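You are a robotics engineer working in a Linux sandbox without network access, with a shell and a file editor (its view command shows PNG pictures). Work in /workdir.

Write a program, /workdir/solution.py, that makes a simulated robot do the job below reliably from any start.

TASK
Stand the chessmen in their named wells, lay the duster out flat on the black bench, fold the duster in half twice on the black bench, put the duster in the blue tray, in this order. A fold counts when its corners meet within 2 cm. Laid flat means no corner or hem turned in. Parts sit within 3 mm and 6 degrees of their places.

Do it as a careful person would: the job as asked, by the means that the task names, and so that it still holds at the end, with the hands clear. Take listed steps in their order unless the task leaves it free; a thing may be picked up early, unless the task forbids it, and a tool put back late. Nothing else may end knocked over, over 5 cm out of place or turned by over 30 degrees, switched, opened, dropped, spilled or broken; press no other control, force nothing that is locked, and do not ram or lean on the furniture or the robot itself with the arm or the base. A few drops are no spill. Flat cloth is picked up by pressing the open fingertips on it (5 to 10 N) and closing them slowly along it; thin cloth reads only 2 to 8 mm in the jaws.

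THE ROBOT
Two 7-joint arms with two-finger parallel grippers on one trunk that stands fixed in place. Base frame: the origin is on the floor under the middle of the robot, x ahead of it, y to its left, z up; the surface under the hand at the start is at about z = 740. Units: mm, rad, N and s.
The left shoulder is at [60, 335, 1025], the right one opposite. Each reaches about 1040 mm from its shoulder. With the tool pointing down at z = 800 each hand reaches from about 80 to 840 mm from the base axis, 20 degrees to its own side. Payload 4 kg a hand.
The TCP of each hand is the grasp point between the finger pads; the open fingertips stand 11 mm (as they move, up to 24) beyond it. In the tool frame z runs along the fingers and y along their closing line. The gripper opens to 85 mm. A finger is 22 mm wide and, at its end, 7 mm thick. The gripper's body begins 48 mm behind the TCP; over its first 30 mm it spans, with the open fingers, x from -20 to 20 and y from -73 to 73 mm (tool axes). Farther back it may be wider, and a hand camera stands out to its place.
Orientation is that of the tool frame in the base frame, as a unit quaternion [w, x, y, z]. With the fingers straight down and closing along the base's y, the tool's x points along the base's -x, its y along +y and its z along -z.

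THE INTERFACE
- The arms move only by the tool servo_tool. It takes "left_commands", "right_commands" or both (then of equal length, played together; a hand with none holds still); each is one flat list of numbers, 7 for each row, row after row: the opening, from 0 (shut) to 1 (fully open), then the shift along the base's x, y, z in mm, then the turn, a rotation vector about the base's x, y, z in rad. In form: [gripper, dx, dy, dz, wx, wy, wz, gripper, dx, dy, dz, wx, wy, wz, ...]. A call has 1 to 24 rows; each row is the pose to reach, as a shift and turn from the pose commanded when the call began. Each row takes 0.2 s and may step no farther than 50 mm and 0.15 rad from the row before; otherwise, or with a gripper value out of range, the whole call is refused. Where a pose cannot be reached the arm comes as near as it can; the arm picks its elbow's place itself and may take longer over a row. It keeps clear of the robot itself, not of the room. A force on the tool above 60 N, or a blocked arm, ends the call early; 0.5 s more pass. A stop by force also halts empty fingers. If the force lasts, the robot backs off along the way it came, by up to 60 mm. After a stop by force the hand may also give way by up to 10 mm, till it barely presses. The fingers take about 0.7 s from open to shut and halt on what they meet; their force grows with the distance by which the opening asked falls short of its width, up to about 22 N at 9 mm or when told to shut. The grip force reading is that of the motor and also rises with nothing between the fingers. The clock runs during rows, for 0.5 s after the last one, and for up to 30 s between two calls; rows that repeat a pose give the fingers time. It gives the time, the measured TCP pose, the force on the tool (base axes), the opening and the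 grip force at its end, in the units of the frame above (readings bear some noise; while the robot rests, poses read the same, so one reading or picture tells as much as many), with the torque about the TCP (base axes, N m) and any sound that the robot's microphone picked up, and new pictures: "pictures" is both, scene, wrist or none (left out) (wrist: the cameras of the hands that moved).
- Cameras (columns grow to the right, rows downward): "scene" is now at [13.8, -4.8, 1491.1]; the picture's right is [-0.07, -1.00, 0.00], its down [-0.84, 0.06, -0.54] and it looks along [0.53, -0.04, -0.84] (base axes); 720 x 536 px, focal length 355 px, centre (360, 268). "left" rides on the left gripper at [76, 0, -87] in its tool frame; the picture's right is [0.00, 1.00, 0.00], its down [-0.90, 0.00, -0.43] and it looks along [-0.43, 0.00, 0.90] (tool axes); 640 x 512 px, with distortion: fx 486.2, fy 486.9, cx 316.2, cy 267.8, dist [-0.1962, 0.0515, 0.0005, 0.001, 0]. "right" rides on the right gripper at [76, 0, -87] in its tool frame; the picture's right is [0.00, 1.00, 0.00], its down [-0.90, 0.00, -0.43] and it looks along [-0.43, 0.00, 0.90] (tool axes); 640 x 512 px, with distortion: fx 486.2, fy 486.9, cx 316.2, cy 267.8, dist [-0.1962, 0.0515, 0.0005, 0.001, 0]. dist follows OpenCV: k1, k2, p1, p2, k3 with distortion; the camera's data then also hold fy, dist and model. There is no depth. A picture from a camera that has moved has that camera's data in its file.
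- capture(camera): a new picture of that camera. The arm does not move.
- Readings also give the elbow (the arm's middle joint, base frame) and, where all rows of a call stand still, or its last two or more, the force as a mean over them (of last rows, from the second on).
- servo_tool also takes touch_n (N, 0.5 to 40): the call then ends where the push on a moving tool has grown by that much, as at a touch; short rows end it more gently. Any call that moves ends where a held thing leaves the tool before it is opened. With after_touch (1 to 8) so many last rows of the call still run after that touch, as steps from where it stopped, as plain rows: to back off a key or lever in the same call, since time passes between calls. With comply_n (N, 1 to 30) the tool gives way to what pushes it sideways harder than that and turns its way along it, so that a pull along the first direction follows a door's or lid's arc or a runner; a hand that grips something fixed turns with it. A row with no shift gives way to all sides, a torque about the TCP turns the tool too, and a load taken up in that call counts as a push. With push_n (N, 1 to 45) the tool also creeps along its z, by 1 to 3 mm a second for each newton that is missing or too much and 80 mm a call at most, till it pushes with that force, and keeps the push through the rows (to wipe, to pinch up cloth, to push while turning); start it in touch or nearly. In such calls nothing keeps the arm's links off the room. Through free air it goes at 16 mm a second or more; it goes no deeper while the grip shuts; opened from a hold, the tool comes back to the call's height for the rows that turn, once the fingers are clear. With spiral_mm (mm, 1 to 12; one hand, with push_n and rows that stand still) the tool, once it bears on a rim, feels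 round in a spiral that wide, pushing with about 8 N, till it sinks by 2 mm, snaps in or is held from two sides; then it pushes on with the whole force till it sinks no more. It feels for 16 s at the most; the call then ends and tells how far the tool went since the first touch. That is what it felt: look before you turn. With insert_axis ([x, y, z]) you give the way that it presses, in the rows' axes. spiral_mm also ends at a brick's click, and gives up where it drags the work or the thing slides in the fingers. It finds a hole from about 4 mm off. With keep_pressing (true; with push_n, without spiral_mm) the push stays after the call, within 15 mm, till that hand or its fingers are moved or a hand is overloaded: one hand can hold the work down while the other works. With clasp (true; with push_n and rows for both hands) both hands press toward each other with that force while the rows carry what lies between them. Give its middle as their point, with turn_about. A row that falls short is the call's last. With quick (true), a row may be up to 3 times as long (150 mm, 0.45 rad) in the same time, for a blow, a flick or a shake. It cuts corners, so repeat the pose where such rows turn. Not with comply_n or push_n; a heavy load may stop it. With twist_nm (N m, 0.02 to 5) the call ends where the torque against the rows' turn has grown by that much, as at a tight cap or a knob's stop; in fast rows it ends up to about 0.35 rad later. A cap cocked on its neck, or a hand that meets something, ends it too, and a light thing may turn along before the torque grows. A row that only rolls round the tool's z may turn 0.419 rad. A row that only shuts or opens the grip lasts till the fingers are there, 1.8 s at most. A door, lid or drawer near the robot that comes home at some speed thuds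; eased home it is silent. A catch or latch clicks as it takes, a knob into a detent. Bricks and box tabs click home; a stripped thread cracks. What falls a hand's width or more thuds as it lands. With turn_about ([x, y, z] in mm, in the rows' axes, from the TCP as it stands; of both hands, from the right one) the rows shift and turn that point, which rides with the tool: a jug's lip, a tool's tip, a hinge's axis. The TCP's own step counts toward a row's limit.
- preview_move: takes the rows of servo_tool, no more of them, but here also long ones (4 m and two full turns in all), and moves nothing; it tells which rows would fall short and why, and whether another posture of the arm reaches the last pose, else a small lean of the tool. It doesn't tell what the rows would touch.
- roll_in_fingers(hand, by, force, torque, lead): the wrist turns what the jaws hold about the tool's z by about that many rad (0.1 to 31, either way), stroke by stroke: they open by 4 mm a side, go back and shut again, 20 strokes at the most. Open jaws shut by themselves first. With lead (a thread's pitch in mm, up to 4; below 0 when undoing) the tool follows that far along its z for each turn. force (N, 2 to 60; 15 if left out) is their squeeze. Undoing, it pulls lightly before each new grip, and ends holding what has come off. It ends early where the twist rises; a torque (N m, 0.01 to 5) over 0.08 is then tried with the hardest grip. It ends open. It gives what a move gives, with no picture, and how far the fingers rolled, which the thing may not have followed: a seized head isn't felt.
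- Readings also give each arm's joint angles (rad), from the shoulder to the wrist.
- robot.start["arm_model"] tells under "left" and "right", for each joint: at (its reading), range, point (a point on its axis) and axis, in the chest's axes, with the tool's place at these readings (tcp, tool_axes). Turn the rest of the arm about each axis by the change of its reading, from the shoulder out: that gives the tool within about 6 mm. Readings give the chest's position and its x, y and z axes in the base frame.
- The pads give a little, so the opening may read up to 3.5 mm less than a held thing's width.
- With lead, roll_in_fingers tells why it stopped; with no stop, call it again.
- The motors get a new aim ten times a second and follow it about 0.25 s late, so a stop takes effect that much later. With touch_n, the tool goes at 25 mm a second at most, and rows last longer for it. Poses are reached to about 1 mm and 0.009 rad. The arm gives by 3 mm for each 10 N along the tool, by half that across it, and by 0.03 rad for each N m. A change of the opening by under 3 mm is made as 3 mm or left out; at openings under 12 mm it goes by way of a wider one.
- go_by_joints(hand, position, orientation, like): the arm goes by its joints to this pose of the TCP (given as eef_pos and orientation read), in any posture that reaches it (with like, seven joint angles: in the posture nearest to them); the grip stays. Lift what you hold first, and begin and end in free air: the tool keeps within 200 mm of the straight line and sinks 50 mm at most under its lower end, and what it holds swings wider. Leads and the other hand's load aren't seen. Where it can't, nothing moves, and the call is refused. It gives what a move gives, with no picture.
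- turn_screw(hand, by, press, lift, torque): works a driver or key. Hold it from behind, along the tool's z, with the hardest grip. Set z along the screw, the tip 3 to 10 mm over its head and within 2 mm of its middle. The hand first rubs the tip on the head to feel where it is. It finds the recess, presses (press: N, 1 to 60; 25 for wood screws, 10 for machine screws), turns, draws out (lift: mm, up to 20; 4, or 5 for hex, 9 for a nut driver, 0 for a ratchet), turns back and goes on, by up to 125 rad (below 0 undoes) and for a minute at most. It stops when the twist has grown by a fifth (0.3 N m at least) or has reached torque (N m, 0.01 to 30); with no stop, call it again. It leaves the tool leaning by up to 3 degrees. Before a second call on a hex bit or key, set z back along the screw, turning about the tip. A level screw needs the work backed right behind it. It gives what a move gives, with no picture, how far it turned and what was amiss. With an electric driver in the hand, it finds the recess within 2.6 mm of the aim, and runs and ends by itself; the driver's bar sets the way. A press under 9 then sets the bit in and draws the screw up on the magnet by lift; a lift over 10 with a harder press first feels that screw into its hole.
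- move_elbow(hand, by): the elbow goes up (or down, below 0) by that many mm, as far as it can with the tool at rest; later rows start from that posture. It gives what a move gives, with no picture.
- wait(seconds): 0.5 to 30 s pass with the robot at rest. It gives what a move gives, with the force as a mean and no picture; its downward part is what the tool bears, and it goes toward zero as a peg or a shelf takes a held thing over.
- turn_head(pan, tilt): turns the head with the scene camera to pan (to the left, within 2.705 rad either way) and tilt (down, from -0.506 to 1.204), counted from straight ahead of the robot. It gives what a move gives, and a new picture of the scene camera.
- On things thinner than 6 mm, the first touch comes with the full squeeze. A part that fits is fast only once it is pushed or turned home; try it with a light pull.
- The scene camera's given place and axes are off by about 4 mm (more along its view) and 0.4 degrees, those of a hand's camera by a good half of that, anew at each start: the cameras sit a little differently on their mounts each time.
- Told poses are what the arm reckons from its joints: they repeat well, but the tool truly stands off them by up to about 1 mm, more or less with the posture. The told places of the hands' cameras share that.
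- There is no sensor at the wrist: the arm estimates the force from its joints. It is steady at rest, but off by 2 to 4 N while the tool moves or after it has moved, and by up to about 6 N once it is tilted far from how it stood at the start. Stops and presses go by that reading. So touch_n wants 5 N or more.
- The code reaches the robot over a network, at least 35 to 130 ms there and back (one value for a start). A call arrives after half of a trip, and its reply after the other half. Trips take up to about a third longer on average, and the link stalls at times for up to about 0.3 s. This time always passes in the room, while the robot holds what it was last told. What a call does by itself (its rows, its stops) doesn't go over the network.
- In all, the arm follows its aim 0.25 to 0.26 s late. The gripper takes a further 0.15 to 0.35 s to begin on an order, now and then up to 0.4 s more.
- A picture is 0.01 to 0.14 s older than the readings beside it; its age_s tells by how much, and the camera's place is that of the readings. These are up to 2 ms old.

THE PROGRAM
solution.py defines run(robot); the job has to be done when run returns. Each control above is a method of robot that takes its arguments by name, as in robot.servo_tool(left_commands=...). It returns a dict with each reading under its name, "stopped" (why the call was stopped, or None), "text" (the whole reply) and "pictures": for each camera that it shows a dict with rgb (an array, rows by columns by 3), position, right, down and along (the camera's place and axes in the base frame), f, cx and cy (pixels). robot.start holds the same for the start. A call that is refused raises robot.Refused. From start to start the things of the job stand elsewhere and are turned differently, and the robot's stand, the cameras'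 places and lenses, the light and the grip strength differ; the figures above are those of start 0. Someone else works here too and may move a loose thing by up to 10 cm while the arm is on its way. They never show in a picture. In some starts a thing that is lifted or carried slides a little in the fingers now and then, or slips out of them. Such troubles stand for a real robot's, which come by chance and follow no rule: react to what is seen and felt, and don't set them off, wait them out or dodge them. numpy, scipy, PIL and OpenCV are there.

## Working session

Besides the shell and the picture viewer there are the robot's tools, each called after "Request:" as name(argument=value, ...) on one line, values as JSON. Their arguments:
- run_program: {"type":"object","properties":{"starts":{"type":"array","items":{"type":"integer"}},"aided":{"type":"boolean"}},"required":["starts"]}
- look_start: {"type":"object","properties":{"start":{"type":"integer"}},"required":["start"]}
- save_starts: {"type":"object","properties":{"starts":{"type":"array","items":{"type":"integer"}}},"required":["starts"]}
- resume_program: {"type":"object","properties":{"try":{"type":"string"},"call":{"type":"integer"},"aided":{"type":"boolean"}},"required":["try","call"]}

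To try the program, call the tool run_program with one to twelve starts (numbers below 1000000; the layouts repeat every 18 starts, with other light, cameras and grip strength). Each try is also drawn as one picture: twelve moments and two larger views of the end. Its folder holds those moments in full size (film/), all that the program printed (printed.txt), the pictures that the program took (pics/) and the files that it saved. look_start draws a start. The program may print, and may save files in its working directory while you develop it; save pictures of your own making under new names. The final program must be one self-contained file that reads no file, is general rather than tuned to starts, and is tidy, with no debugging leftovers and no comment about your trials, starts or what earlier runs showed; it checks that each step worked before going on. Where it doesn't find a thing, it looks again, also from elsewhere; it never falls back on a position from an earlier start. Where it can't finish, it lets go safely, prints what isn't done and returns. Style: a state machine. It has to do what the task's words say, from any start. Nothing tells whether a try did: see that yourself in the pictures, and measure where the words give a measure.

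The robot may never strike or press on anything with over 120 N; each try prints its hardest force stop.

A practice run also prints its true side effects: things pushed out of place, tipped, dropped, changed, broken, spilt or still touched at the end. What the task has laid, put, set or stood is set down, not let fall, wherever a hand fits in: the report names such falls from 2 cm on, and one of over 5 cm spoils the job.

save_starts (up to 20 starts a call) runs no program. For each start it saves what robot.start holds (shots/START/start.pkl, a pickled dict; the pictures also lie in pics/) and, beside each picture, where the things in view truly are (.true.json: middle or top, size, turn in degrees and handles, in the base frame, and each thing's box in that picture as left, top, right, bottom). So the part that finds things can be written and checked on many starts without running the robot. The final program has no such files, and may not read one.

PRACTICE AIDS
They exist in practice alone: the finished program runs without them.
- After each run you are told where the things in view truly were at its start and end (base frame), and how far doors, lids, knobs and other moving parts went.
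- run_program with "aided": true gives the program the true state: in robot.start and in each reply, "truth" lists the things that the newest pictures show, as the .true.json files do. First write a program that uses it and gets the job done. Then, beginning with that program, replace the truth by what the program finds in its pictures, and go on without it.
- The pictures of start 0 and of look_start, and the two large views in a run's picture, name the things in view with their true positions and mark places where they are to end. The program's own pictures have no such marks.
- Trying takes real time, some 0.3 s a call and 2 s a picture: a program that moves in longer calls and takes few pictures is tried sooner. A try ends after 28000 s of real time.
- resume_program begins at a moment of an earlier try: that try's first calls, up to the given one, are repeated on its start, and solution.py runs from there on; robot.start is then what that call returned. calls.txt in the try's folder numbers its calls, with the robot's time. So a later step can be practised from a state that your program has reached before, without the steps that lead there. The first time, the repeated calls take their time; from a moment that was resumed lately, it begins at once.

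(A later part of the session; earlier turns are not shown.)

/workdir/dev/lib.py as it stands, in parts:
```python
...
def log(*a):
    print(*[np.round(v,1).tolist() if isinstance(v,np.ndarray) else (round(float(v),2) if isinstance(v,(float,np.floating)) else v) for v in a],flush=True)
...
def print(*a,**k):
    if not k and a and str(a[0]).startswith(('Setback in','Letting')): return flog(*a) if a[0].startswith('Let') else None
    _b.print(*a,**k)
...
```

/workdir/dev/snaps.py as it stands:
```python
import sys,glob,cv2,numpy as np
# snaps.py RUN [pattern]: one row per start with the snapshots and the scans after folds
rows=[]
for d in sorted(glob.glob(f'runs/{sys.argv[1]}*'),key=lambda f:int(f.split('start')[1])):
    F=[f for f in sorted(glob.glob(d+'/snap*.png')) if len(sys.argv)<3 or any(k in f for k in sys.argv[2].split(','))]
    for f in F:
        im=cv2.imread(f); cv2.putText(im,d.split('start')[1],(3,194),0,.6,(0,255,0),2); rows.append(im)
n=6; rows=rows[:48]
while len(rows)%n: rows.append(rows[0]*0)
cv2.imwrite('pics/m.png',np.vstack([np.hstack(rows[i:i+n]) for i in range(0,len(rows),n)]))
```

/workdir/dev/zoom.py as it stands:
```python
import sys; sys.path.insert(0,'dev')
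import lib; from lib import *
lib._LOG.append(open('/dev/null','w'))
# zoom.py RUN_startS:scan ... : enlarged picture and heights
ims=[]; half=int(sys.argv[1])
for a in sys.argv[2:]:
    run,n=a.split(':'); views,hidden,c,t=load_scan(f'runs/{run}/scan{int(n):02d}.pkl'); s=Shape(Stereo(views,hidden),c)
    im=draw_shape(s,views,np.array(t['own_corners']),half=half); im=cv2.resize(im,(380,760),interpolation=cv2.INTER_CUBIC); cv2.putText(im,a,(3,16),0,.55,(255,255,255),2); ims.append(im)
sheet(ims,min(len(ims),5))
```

```bash
cd /workdir && cat > dev/t_laid.py <<'E'
import re,sys,glob,json,numpy as np
want=sys.argv[2]
for f in sorted(sum((glob.glob(f'runs/{r}_start*/log.txt') for r in sys.argv[1].split(',')),[])):
    st=None; out=[]
    for l in open(f):
        w=l.split()
        if not w: continue
        if w[0]=='STATE' and w[1]!='examine': st=w[1]; out=[]
        if st!=want: continue
        if w[0]=='snap' and w[1] in('hang','laid'):
            C=np.array(json.loads(re.search(r'\[\[.*\]\]',l).group())); o=re.findall(r'\] ([0-9.]+)',l)
            out.append((w[1],C,o))
        if w[0]=='scan' and w[1]!='by' and len(out)==2:
            C=np.array(json.loads(re.search(r'\[\[.*\]\]',l).group()))
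            f3=lambda v:' '.join(f'{x:4.0f}' for x in v-np.median(v))
            print(f'{f[5:8]}_{f[14:-8]:>2}:{w[1]:>2}',' '.join(out[0][2]),'hang z',f3(out[0][1][:,2]),'x',f3(out[0][1][:,0]),'y',f3(out[0][1][:,1]),'| laid x',f3(out[1][1][:,0]),'y',f3(out[1][1][:,1]),'| end x',f3(C[:,0]),'y',f3(C[:,1]),'z',' '.join(f'{z-740:.0f}' for z in C[:,2])); st=None
E
python3 dev/t_laid.py 060,061 second_fold; echo; python3 dev/t_laid.py 060,061 square_up;echo; python3 dev/t_laid.py 060,061 put_in_tray
```

```text
060_ 0:10 3.6 3.2 hang z    4   12   -5   -4 x   -3    8    3   -4 y    5   -1    1   -2 | laid x    2   17   -2   -3 y    3   -3    2   -2 | end x    2   18   -2   -3 y    2   -3    2   -2 z 1 1 1 2
060_ 1:16 4.0 2.3 hang z    3   -3   -6    3 x   14    6   -8   -6 y    2   -0    0  -10 | laid x    8   -1   -3    1 y    2   -2    2   -2 | end x    8   -2   -2    2 y    1   -2    1   -1 z 1 1 1 3
060_11: 7 3.2 2.4 hang z   -8   -4    8    4 x    8   -8  -31   15 y   -2   -0    4    0 | laid x   -2   -2    2   16 y   -2   -0    6    0 | end x   -3   -2    2   16 y   -2   -0    6    0 z 1 1 6 1
060_12: 9 4.4 2.8 hang z    6    4   -4   -4 x  -22   10    0   -0 y    6   -0    0   -2 | laid x    1   11   -2   -1 y    0    2   -2   -0 | end x    0   11   -2    0 y    0    2   -2    0 z 7 1 2 3
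060_13:10 2.3 3.5 hang z   -6    2    2   -2 x   14   20  -16  -14 y   -2    2   -4    2 | laid x   -2    9    1   -1 y    0    0   -3    0 | end x   -1   10    1   -1 y    0    0   -3    0 z 1 1 8 7
060_14:12 4.4 2.3 hang z    2    0   -5    0 x   -6   24    6   -8 y    1    2   -1   -3 | laid x    1    7   -2   -1 y    2    0   -2    0 | end x    1    7   -2   -1 y    2    0   -2   -0 z 8 1 2 7
060_16:16 2.4 2.7 hang z    2   -2   -2   12 x  -30   -8   14    8 y    2   -2   -4    2 | laid x   -0   -2    0   20 y   -2    2    0   -0 | end x   -0   -2    0   20 y   -1    3    1   -1 z 2 1 1 2
060_17: 9 2.4 4.1 hang z   -4   -4    4    6 x    0   -0  -16   14 y    0    1   -3    0 | laid x    0    0    0   16 y    0    0   -2    1 | end x    0    0   -1   15 y    0   -0   -2    0 z 1 2 6 1
060_ 2:23 4.3 2.4 hang z    8    0   -1    0 x  -14   16    2   -2 y    2   -8   -2    2 | laid x    2    4   -4   -2 y    0   -0   -4    2 | end x    2    4   -4   -2 y    0   -0   -4    2 z 4 1 1 1
060_ 3:16 3.2 2.5 hang z   -8   -4    4    4 x   10  -14  -10   24 y    2   -2   16   -2 | laid x   -2   -2    2   12 y    1   -3   11   -1 | end x   -3   -1    1   13 y    0   -4   10   -0 z 1 4 5 1
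060_ 6:11 2.3 4.1 hang z    6   -0   -8    0 x   28   -6    3   -3 y    0   -3    8    0 | laid x    8    0   -6   -0 y   -2    0    6   -0 | end x    8   -0   -4    0 y   -2    2    4   -2 z 2 4 2 2
060_ 8:16 3.0 1.9 hang z   20  -18  -20   18 x  -24   34   24  -24 y   14  -17  -12   12 | laid x   -0   70  -40    0 y   18  -68  -16   16 | end x   -0   70  -40    0 y   19  -68  -16   16 z 1 1 1 1
060_ 8:27 3.0 1.9 hang z   10   -4   -4    4 x   22    4   -6   -4 y    6   -4    3   -3 | laid x   14   -8   -4    4 y    1  -11    0    0 | end x   15   -7   -4    4 y    2  -11    0    0 z 1 1 7 4
061_19:13 3.8 2.6 hang z    4    6   -8   -4 x   16  -10   -2    2 y    8   -4   -4    4 | laid x    3    5   -7   -3 y    4   -3   -2    2 | end x    4    4   -8   -4 y    4   -3   -2    2 z 1 8 2 1
061_19:28 3.5 2.6 hang z    4   -4   -4    8 x  -21   -2    2    7 y   -0  -12    0    0 | laid x    2   -4   -2   14 y    2   -8    0   -0 | end x    1   -3   -1   15 y    2   -8    0    0 z 9 2 1 1
061_23:10 2.4 3.7 hang z    4    4   -8   -4 x   14  -13   -8    8 y  -10   -0    6    0 | laid x   10    2   -6   -2 y   -5   -1    4    1 | end x   10    2   -6   -2 y   -6   -0    2    0 z 1 4 2 1
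061_33:11 2.9 3.5 hang z    4   -5   -4    5 x   -6   -2    2    2 y    4    2   -2   -2 | laid x    1   -4   -1   11 y    1    2   -2   -1 | end x    0   -4   -0   10 y    1    2   -2   -1 z 2 1 1 1
061_34: 9 4.0 4.8 hang z   -2    0    8    0 x    1   -1  -26   10 y    4   -2   -6    2 | laid x   -2   -2    2    2 y    5   -1   -3    1 | end x   -1   -2    1    2 y    5   -1   -2    1 z 1 1 4 1
061_40:13 2.9 2.4 hang z  -44   -2    8    2 x   12  -12  -26   22 y  -26    0    4   -0 | laid x  -40   -2    2   10 y  -28    0    2   -0 | end x  -40   -2    2   10 y  -28    1    3   -1 z 1 1 2 1
061_40:33 3.6 2.4 hang z    3   -4   -3    6 x  -12  -19   12   19 y    3   -4    0    0 | laid x    0   -6   -0   12 y    1   -1   -1    2 | end x    0   -4   -0   16 y    2   -0   -0    0 z 3 2 1 1
061_42: 9 2.4 3.2 hang z    4    9   -4   -4 x   14  -10   -4    4 y   -0   -4    0    4 | laid x    9    3   -4   -3 y   -2    0   -0    2 | end x   11    2   -4   -2 y   -4    0   -0    2 z 1 4 1 1
061_42:30 1.9 2.9 hang z   18   24  -22  -18 x    7   -7  -12    8 y  -12   12   -2    2 | laid x   22   22  -22  -22 y   -8   20   -6    6 | end x   22   20  -20  -21 y   -9   12   -6    6 z 1 4 10 7
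061_43:26 2.8 3.6 hang z    7    5   -5   -6 x   26  -18   -4    4 y    3    4   -4   -3 | laid x   14    2   -2   -3 y    0    4   -2   -0 | end x   16    2   -2   -4 y    1    1   -2   -1 z 1 4 3 2
061_45:10 3.2 2.1 hang z   -3   -5    3   12 x    7   -7   -9   17 y    4    0   -1    0 | laid x   -0   -6    0   10 y    1   -2    3   -1 | end x    0   -5    0   12 y    1   -3    2   -1 z 1 1 4 1
061_46:12 4.0 2.3 hang z    8   -4   -6    4 x   12    8   -8  -16 y    3   -1    0    0 | laid x   11   -2   -4    2 y    1   -1    0    0 | end x   11   -2   -4    2 y    1    0    0    0 z 1 1 3 9
061_46:25 2.6 2.3 hang z   -8   13    8   -8 x    6   15  -19   -6 y    0    1    0   -8 | laid x   -2   20    2   -2 y    0    0   -0   -4 | end x   -2   20    2   -2 y    0    0   -0   -4 z 1 1 2 1
061_ 8:11 4.4 3.3 hang z    4   -2   -0    0 x   12    3   -3  -11 y   -1    1    3   -4 | laid x    7    0    0   -2 y   -0    0    2   -6 | end x    8    0   -0   -2 y   -0    0    2   -6 z 1 2 3 5
061_ 8:23 3.3 4.4 hang z  -10   -2    2    8 x    5   -5  -20   13 y  -14   14   16  -15 | laid x  -11    0    0    7 y  -16   16   16  -16 | end x  -10    0   -0    8 y  -16   16   18  -16 z 1 1 4 0
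061_ 8:37 3.7 1.9 hang z    1   -4   -1    6 x   20   14  -14  -22 y    0   -0   -6    4 | laid x    2   -1    0    0 y  -24   -2    2    6 | end x    4   -0    0   -0 y  -24   -2    2    6 z 1 1 1 3

061_19:14 85.1 4.5 hang z    4    4   -6   -4 x    8  -13   -5    5 y   10   -8   -4    4 | laid x    3    3   -9   -3 y    5   -8   -3    3 | end x    3    3   -9   -3 y    5   -7   -3    3 z 1 17 2 1
061_19:15 85.1 4.8 hang z    4    6   -7   -4 x    8  -20   -6    6 y    8  -12   -4    4 | laid x    4    4   -8   -4 y    6   -8   -3    3 | end x    4    4   -8   -4 y    6   -8   -3    3 z 1 17 2 1
061_19:16 85.1 4.5 hang z    4    8   -7   -4 x    8  -20   -5    5 y    9  -10   -4    4 | laid x    4    3   -8   -3 y    6   -8   -3    3 | end x    4    3   -8   -3 y    6   -8   -3    3 z 1 17 2 1
061_19:17 85.1 4.5 hang z    3    8   -5   -3 x   12  -24  -10   10 y    8  -12   -2    2 | laid x    3    4   -5   -3 y    3   -8    0    0 | end x    3    4   -5   -3 y    3   -8    0    0 z 1 17 2 1
061_19:29 85.1 3.2 hang z    4   -2   -0    0 x  -10   -1    1    6 y    7  -11    3   -3 | laid x   -2   -2    2    2 y    2   -6    4   -2 | end x   -2   -2    2    2 y    2   -6    4   -2 z 8 2 2 1
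061_23:11 24.5 3.1 hang z    2    0   -0   -0 x    8  -13   -8    8 y   -9    2    2   -2 | laid x    3    0    0   -1 y   -5    1    2   -1 | end x    3    0    0   -1 y   -5    1    2   -1 z 1 4 2 1
061_33:12 23.5 3.5 hang z    6   -0    0   -0 x   -7   -9    7   10 y   -2    2   -4    2 | laid x   -0   -2    0    0 y    0    0   -5    1 | end x   -1   -2    1    1 y   -0    0   -6    0 z 3 2 2 1
061_34:10 23.9 4.4 hang z   -0    0   10   -0 x    2   -2  -12   10 y    2   -2  -10    2 | laid x    0   -2    1    0 y    4   -2   -5    2 | end x    0   -2    1    0 y    4   -2   -5    2 z 2 2 4 1
061_34:11 23.9 2.7 hang z    1   -2    8   -1 x    2   -2   -4   10 y    0    2  -10   -0 | laid x    4   -2   -0    0 y    1   -1   -3    1 | end x    2   -2   -0    0 y    1   -1   -3    1 z 2 2 4 1
061_40:34 85.2 3.1 hang z    2   -2    2   -3 x  -12  -16   12   20 y    8   -4    4   -8 | laid x   -1   -3    1    2 y    2   -2    2  -33 | end x   -1   -3    1    2 y    2   -2    2  -33 z 5 5 1 1
061_40:35 85.2 3.1 hang z    2    0   -0   -2 x  -12  -16   12   16 y    8   -3    3   -9 | laid x   -0   -2    2    0 y    2   -2    2   -4 | end x   -0   -2    2    0 y    2   -2    2   -4 z 7 7 2 1
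061_43:27 23.6 2.8 hang z    4   -0    0   -2 x   14   -2   -2    2 y    2    2   -3   -2 | laid x    4    0    0   -3 y    5    0   -1    0 | end x    3    0    0   -3 y    5    0   -1    0 z 1 5 4 4
061_45:11 85.1 2.8 hang z    0   -2    2   -0 x    6   -6   -8   34 y    2   -2    4  -12 | laid x    2   -2   -2    2 y    3   -1    1   -5 | end x    2   -2   -2    2 y    3   -1    1   -5 z 2 2 3 1
061_46:13 24.4 2.6 hang z    8   -8   -8   14 x   14    8   -8  -24 y    4   -2    2  -48 | laid x   14   -2   -4    2 y    5    1   -1  -40 | end x   14   -2   -4    2 y    4    2   -2  -40 z 1 1 5 9
061_ 8:12 24.1 3.3 hang z    2   -0    0   -0 x    6    4   -4  -18 y   -1    1    5   -4 | laid x    3    0    0   -5 y   -1    1    4   -7 | end x    3    0    0   -5 y   -0    0    4   -8 z 1 2 2 5
061_ 8:13 24.1 3.3 hang z    0   -2   -0   28 x   10    8   -8  -46 y   -1    1    4  -51 | laid x    2   -2   -2   22 y    0    0    2  -20 | end x    2   -2   -2   22 y    0    0    2  -20 z 1 2 2 5

060_ 1:17 85.3 3.6 hang z    4   -2   -4    2 x    8    5   -6   -5 y    5   -1    1   -9 | laid x    7    1   -1   -1 y    3   -1    1   -8 | end x    7    1   -1   -1 y    4   -2    2   -8 z 5 5 6 7
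060_11: 8 24.0 2.8 hang z   -1   -1   10    1 x    6   -6  -20   15 y    1   -1   16   -6 | laid x   -2   -3    2    3 y    0   -2    6   -0 | end x   -2   -3    2    3 y    0   -2    6   -0 z 6 6 11 5
060_12:10 85.2 3.6 hang z    4    1   -1   -2 x  -12   10    4   -4 y    6   -4    2   -2 | laid x   -0    4    0   -2 y    0    0    1   -1 | end x   -0    4    0   -0 y    0    0    1   -1 z 12 5 6 6
060_13:11 23.5 4.9 hang z   -4    2    4   -2 x   15   16  -15  -16 y   -1    8   -6    1 | laid x   -2    2    2   -2 y   -2    2   -1    1 | end x   -2    2    2   -2 y   -2    2   -1    1 z 5 5 14 14
060_14:13 85.1 3.2 hang z    4   -1   -3    1 x   -4   24    4   -4 y   12   -1    1   -4 | laid x    0    3    0   -1 y    3   -2    2   -2 | end x    0    2   -0   -2 y    3   -2    2   -2 z 12 5 6 10
060_16:17 24.5 2.7 hang z    1    0   -1    0 x   -6   -4    4    8 y   -4    1   -1    8 | laid x   -2   -1    1    2 y   -2    2   -4    4 | end x   -2   -1    1    2 y   -2    2   -4    4 z 7 6 6 5
060_17:10 85.3 2.7 hang z    0   -3    4    0 x   -1    1  -17   15 y   -4    4   -4    4 | laid x    2   -2   -2    2 y   -4    2   -2    2 | end x    2   -2   -2    2 y   -6    2   -2    2 z 6 6 10 5
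060_ 2:24 85.2 3.1 hang z    8    0   -0   -2 x   -8   19    3   -3 y    5   -4    1   -1 | laid x    0    2   -0   -2 y   -0   -2    0    0 | end x    0    2   -0   -2 y   -0   -2    0    0 z 8 5 5 6
060_ 3:17 24.1 2.9 hang z   -4   -0    6    0 x    6   -6  -22   23 y    2  -13   18   -2 | laid x   -2    2   -2    2 y    0   -2    6   -0 | end x   -2    2   -2    2 y    0   -2    6   -0 z 5 8 9 5
060_ 6:12 85.3 3.2 hang z    5    1   -2   -1 x   20  -19    1   -1 y   -8    2    2   -2 | laid x    5    0   -1    0 y   -4    2    2   -2 | end x    6   -0   -0    0 y   -4    2    2   -2 z 6 8 7 6
061_23:12 24.5 3.1 hang z    2   -1    1   -1 x    8  -12   -8    8 y   -7    6    1   -1 | laid x    5   -4    1   -1 y   -6    6   -0    0 | end x    5   -5    1   -1 y   -6    4   -0    0 z 5 8 6 5
061_23:13 24.5 3.1 hang z    2   -0    0   -0 x   10  -14  -10   10 y  -10    6    2   -2 | laid x    6   -2    0   -0 y   -6    2   -0    0 | end x    6   -2    0   -0 y   -6    2   -0    0 z 5 8 6 5
061_33:13 23.5 3.3 hang z    6   -0    0   -0 x   -6   -6    6    8 y   -2    2   -4    4 | laid x    0   -1    0    2 y    0    0   -4    1 | end x    0   -1    0    2 y    0    0   -4    1 z 7 6 6 5
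061_34:12 23.9 4.4 hang z    0   -0    2   -2 x    2   -2  -11    4 y    0   -0   -4    2 | laid x    1   -1   -2    1 y    3   -2   -3    2 | end x    2   -1   -2    1 y    3   -2   -3    2 z 6 6 8 5
061_43:28 23.6 3.6 hang z    1    2   -1   -3 x   14   -4   -4    4 y    2   -2   -0    0 | laid x    4    0    0   -4 y    3   -2   -1    1 | end x    5    0    0   -3 y    3   -2   -1    1 z 5 9 7 7
061_45:12 85.1 2.8 hang z    0   -0    4   -0 x    6   -6   -8   26 y    0   -0    4  -10 | laid x    2   -2   -2    2 y    2   -0    0   -6 | end x    2   -2   -2    2 y    2   -0    0   -6 z 6 6 7 5
```

```bash
cd /workdir && python3 dev/snaps.py 061 scooped && cp pics/m.png pics/a.png; python3 dev/zoom.py 110 061_start42:9 061_start42:10 061_start42:13 061_start46:12 061_start46:13 061_start46:25 061_start46:26 061_start19:13 061_start19:14 061_start19:29 && cp pics/m.png pics/b.png; grep -h -B1 -A0 "snap scooped" runs/061_start{42,46,8}/log.txt | grep pinched
```

```text
  pinched right [499.9, -61.7] 34 1.6
  pinched right [486.7, -71.4] 34 1.9
  pinched right [471.3, -73.5] 34 1.9
  pinched right [455.4, -75.0] 34 1.9
  pinched right [575.8, 20.1] 34 2.6
  pinched right [577.2, 20.1] 34 2.0
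  pinched right [590.4, -22.2] 34 3.3
  pinched right [577.9, -73.2] 34 3.3
```

View /workdir/pics/a.png

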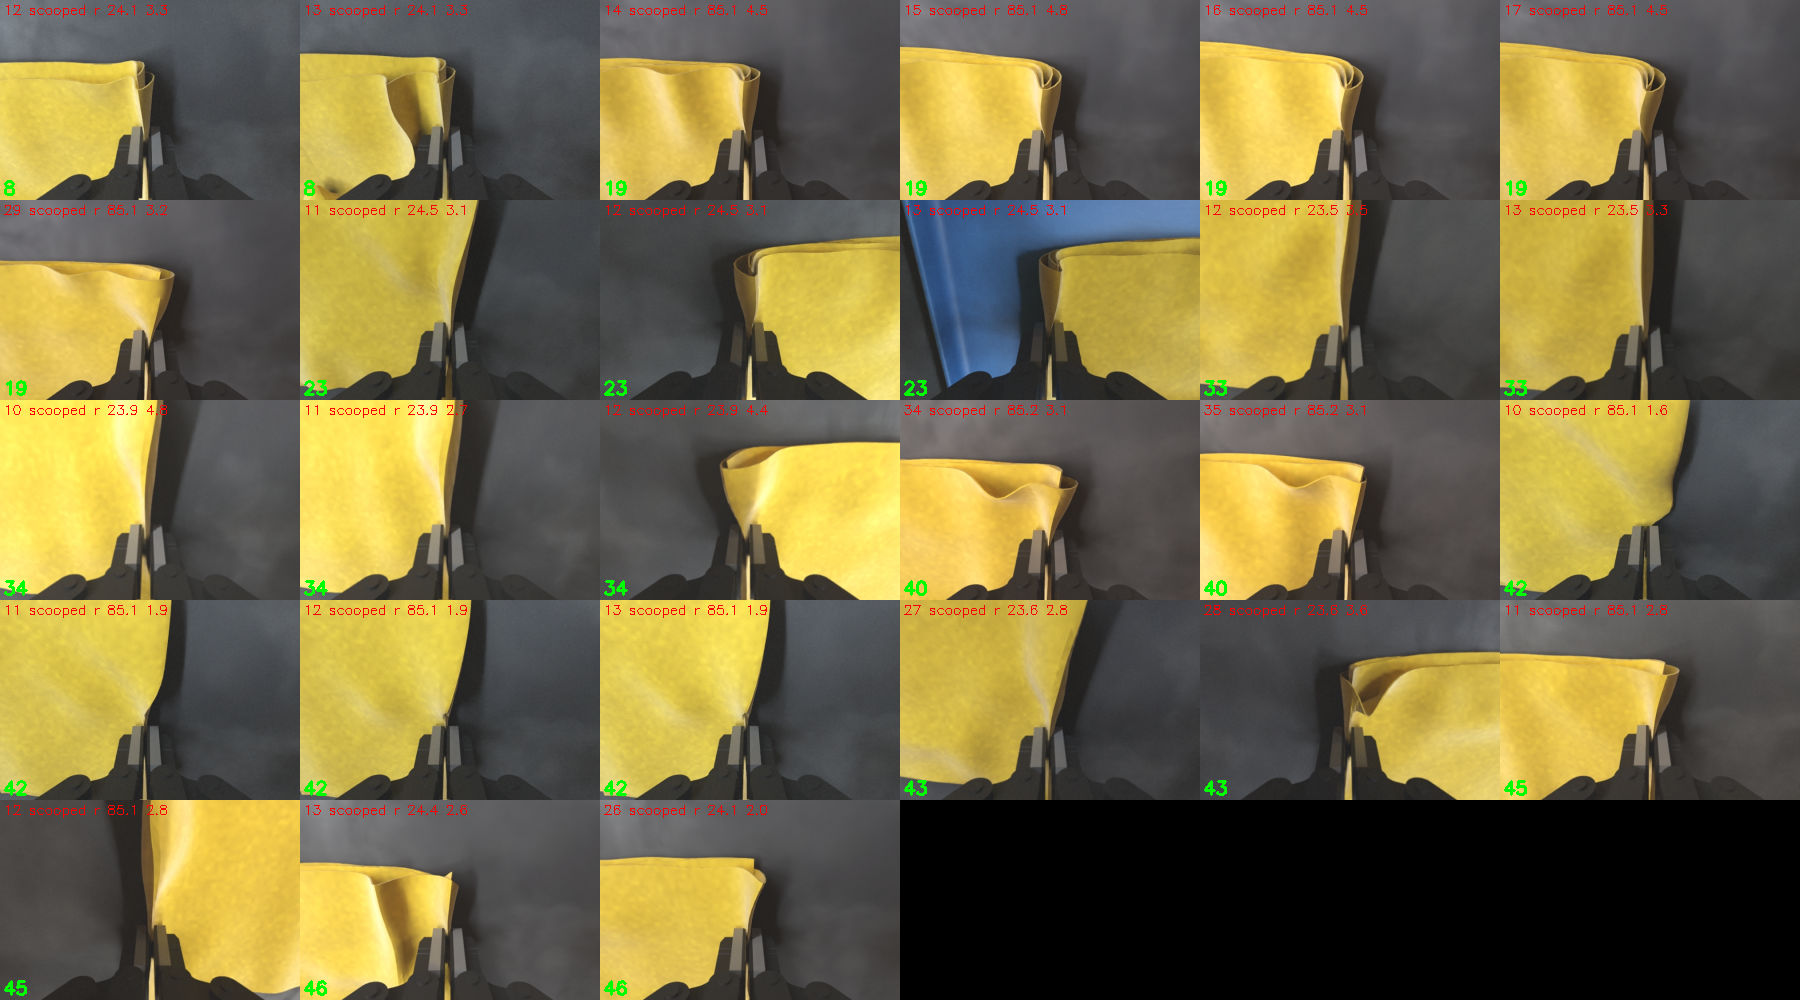

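View /workdir/pics/b.png

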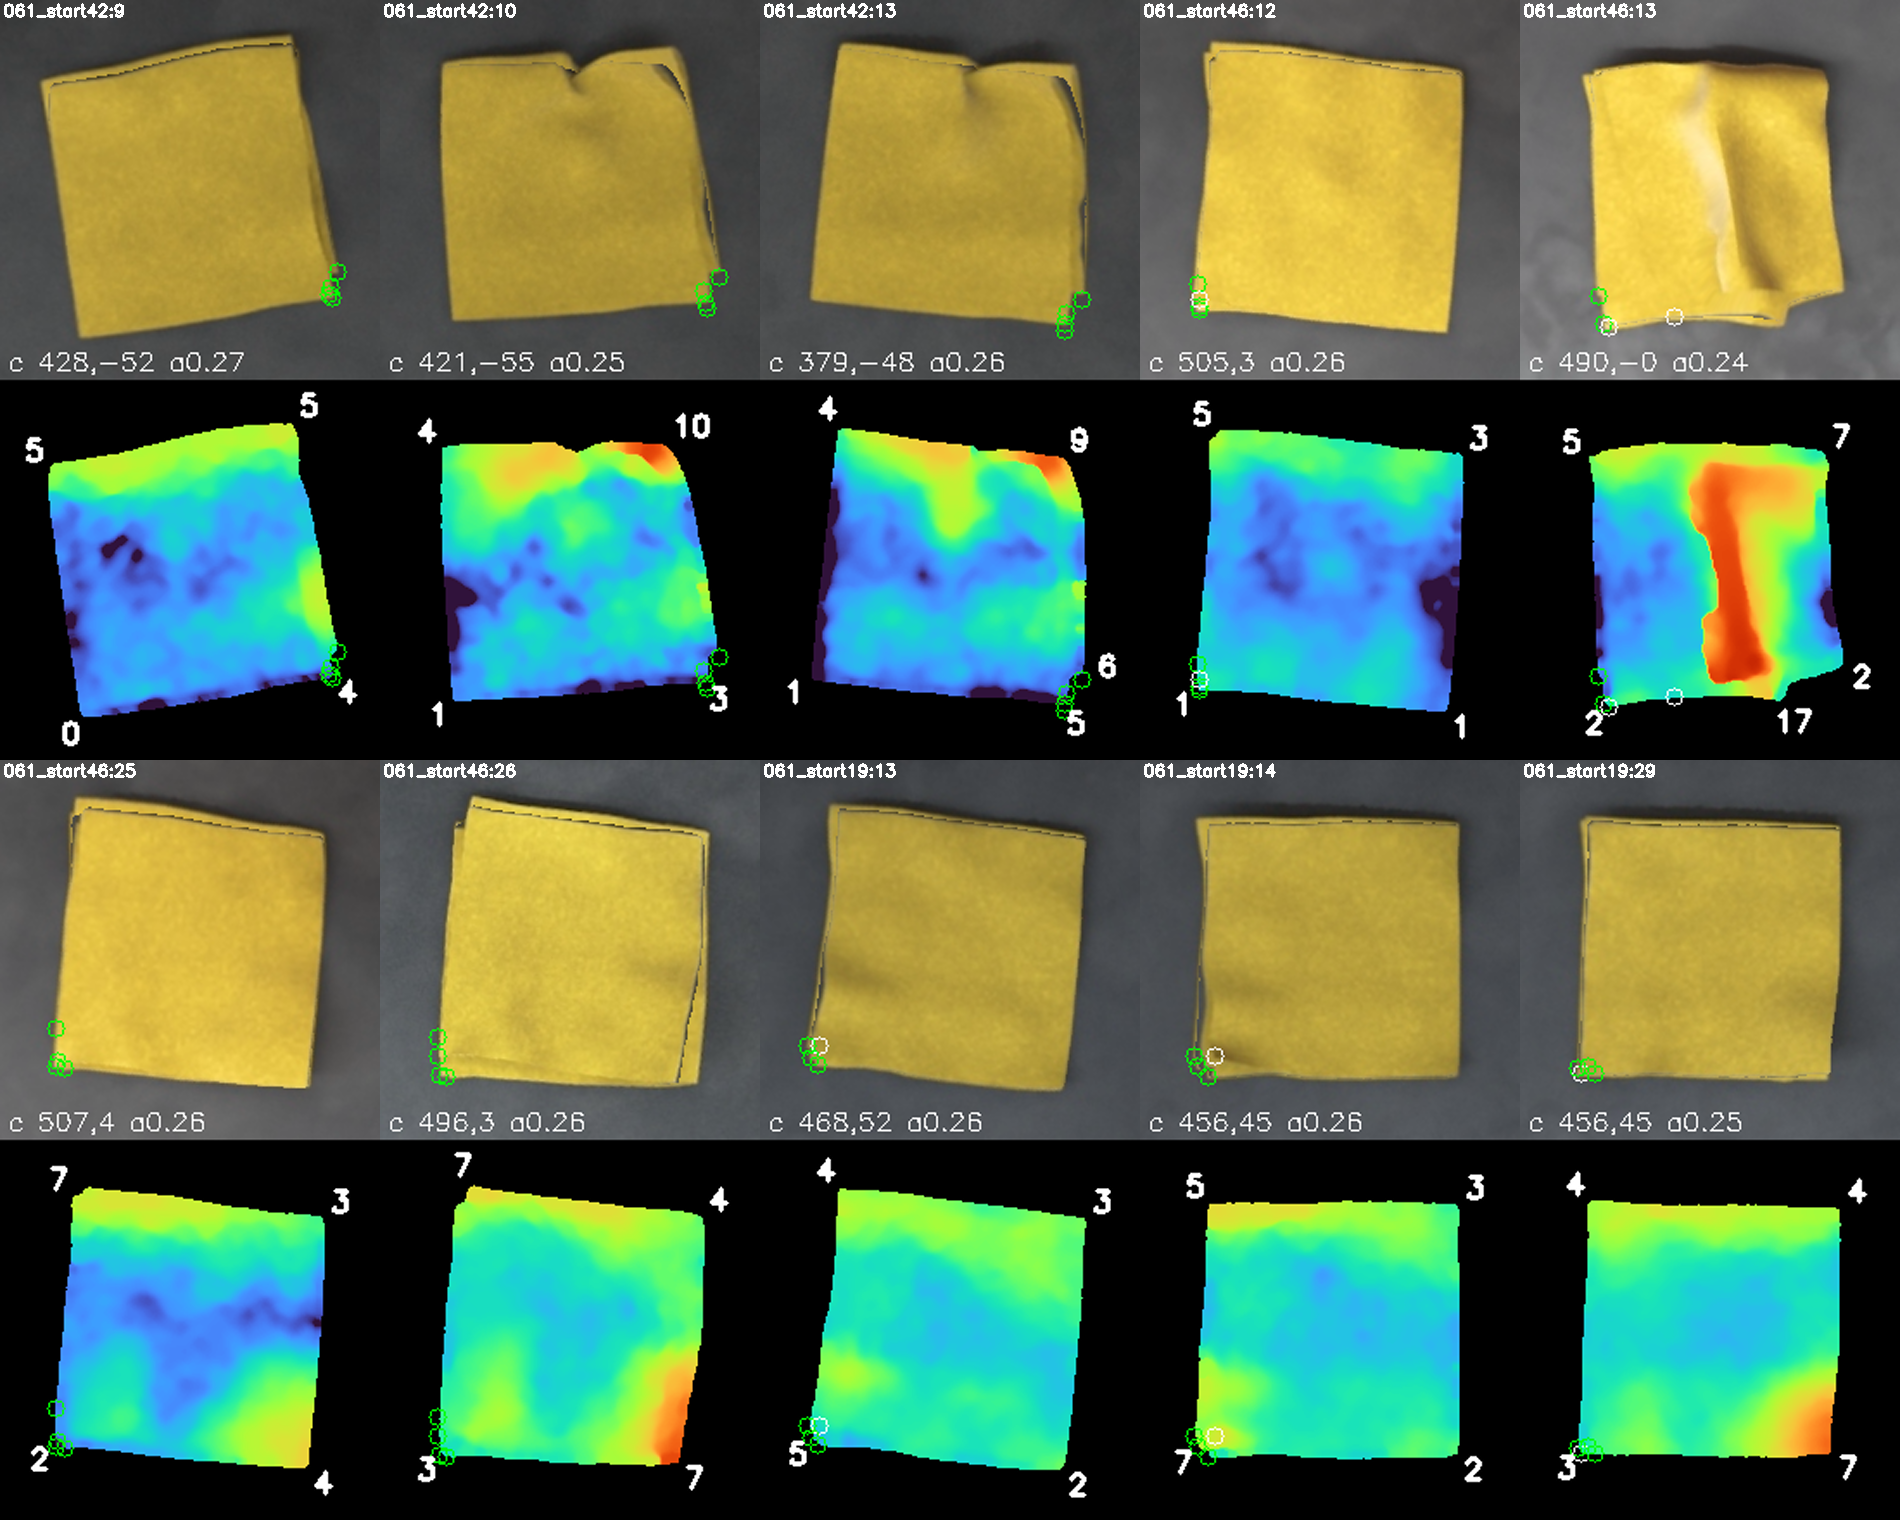

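```bash
cd /workdir && python3 dev/seq2.py 061_start43:4-25 && grep "untidy" runs/061_start43/log.txt | sed -n 4,26p
```

```text
  untidy 0 [3.31, 19.64, 3.71, 2.42, 5.03, 2.71, 42.17] [286.6, 282.1, 77.0, 329.4]
  untidy 0 [0.13, 0.76, 0.49, 0.79, 0.12, 0.51, 1.63] [294.4, 284.7, 292.8, 289.3]
  untidy 0 [0.38, 2.03, 2.31, 0.98, 0.76, 1.26, 3.06] [293.1, 293.0, 297.2, 270.7]
  untidy 0 [0.33, 3.32, 1.98, 1.22, 1.36, 2.06, 8.02] [289.5, 290.8, 256.4, 296.6]
  untidy 0 [0.6, 0.95, 0.68, 1.02, 0.31, 1.03, 1.34] [299.6, 290.0, 291.6, 282.6]
  untidy 0 [0.23, 1.74, 2.15, 1.02, 0.52, 1.37, 2.65] [293.1, 292.4, 295.6, 273.8]
  untidy 0 [0.55, 2.13, 1.09, 1.77, 1.34, 1.44, 4.43] [295.8, 285.8, 269.6, 299.1]
  untidy 0 [0.04, 0.37, 2.94, 4.72, 0.19, 1.24, 2.38] [289.3, 288.9, 293.2, 293.5]
  untidy 0 [0.4, -0.01, 0.71, 1.1, 0.2, 0.46, -1.56] [293.5, 294.0, 297.4, 293.1]
  untidy 0 [0.16, 1.77, 1.93, 0.87, 0.45, 1.31, 3.33] [294.8, 288.9, 293.7, 273.5]
  untidy 0 [0.56, 0.17, 0.62, 1.03, 0.17, 0.52, -1.65] [293.3, 291.1, 299.1, 295.1]
  untidy 0 [0.27, 1.97, 2.01, 0.78, 0.56, 1.28, 2.31] [292.3, 296.0, 271.4, 295.8]
  untidy 0 [0.57, 1.79, 1.18, 1.87, 1.02, 1.34, 3.9] [290.5, 289.4, 273.4, 299.3]
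  untidy 0 [0.42, 3.3, 1.36, 1.55, 1.3, 1.76, 6.67] [288.3, 256.7, 295.9, 297.6]
  untidy 0 [0.29, 0.3, 0.76, 1.19, 0.16, 0.47, -0.19] [289.7, 296.2, 292.1, 293.5]
  untidy 0 [0.35, 3.09, 1.56, 1.04, 1.03, 1.46, 5.26] [292.6, 296.9, 259.0, 294.0]
  untidy 0 [0.22, 0.12, 0.76, 1.14, 0.06, 0.52, -0.74] [294.9, 292.1, 295.5, 291.6]
  untidy 0 [0.21, 1.83, 1.92, 1.02, 0.46, 1.3, 3.6] [293.4, 288.7, 295.3, 272.9]
  untidy 0 [0.44, 0.2, 0.87, 1.21, 0.11, 0.46, -0.56] [292.9, 292.1, 297.9, 290.8]
  untidy 0 [0.35, 0.64, 0.87, 1.09, 0.1, 0.67, 0.25] [296.9, 290.1, 295.9, 285.9]
  untidy 0 [0.69, 0.67, 0.71, 0.96, 0.43, 0.68, -1.12] [285.6, 294.6, 300.6, 295.6]
  untidy 1 [0.33, -0.03, 0.35, 0.37, 0.16, 0.41, -0.33] [295.0, 146.9, 297.0, 147.2]
  untidy 2 [0.55, 0.03, 0.38, 0.58, 0.32, 0.87, -0.16] [147.1, 150.6, 145.8, 146.3]
```

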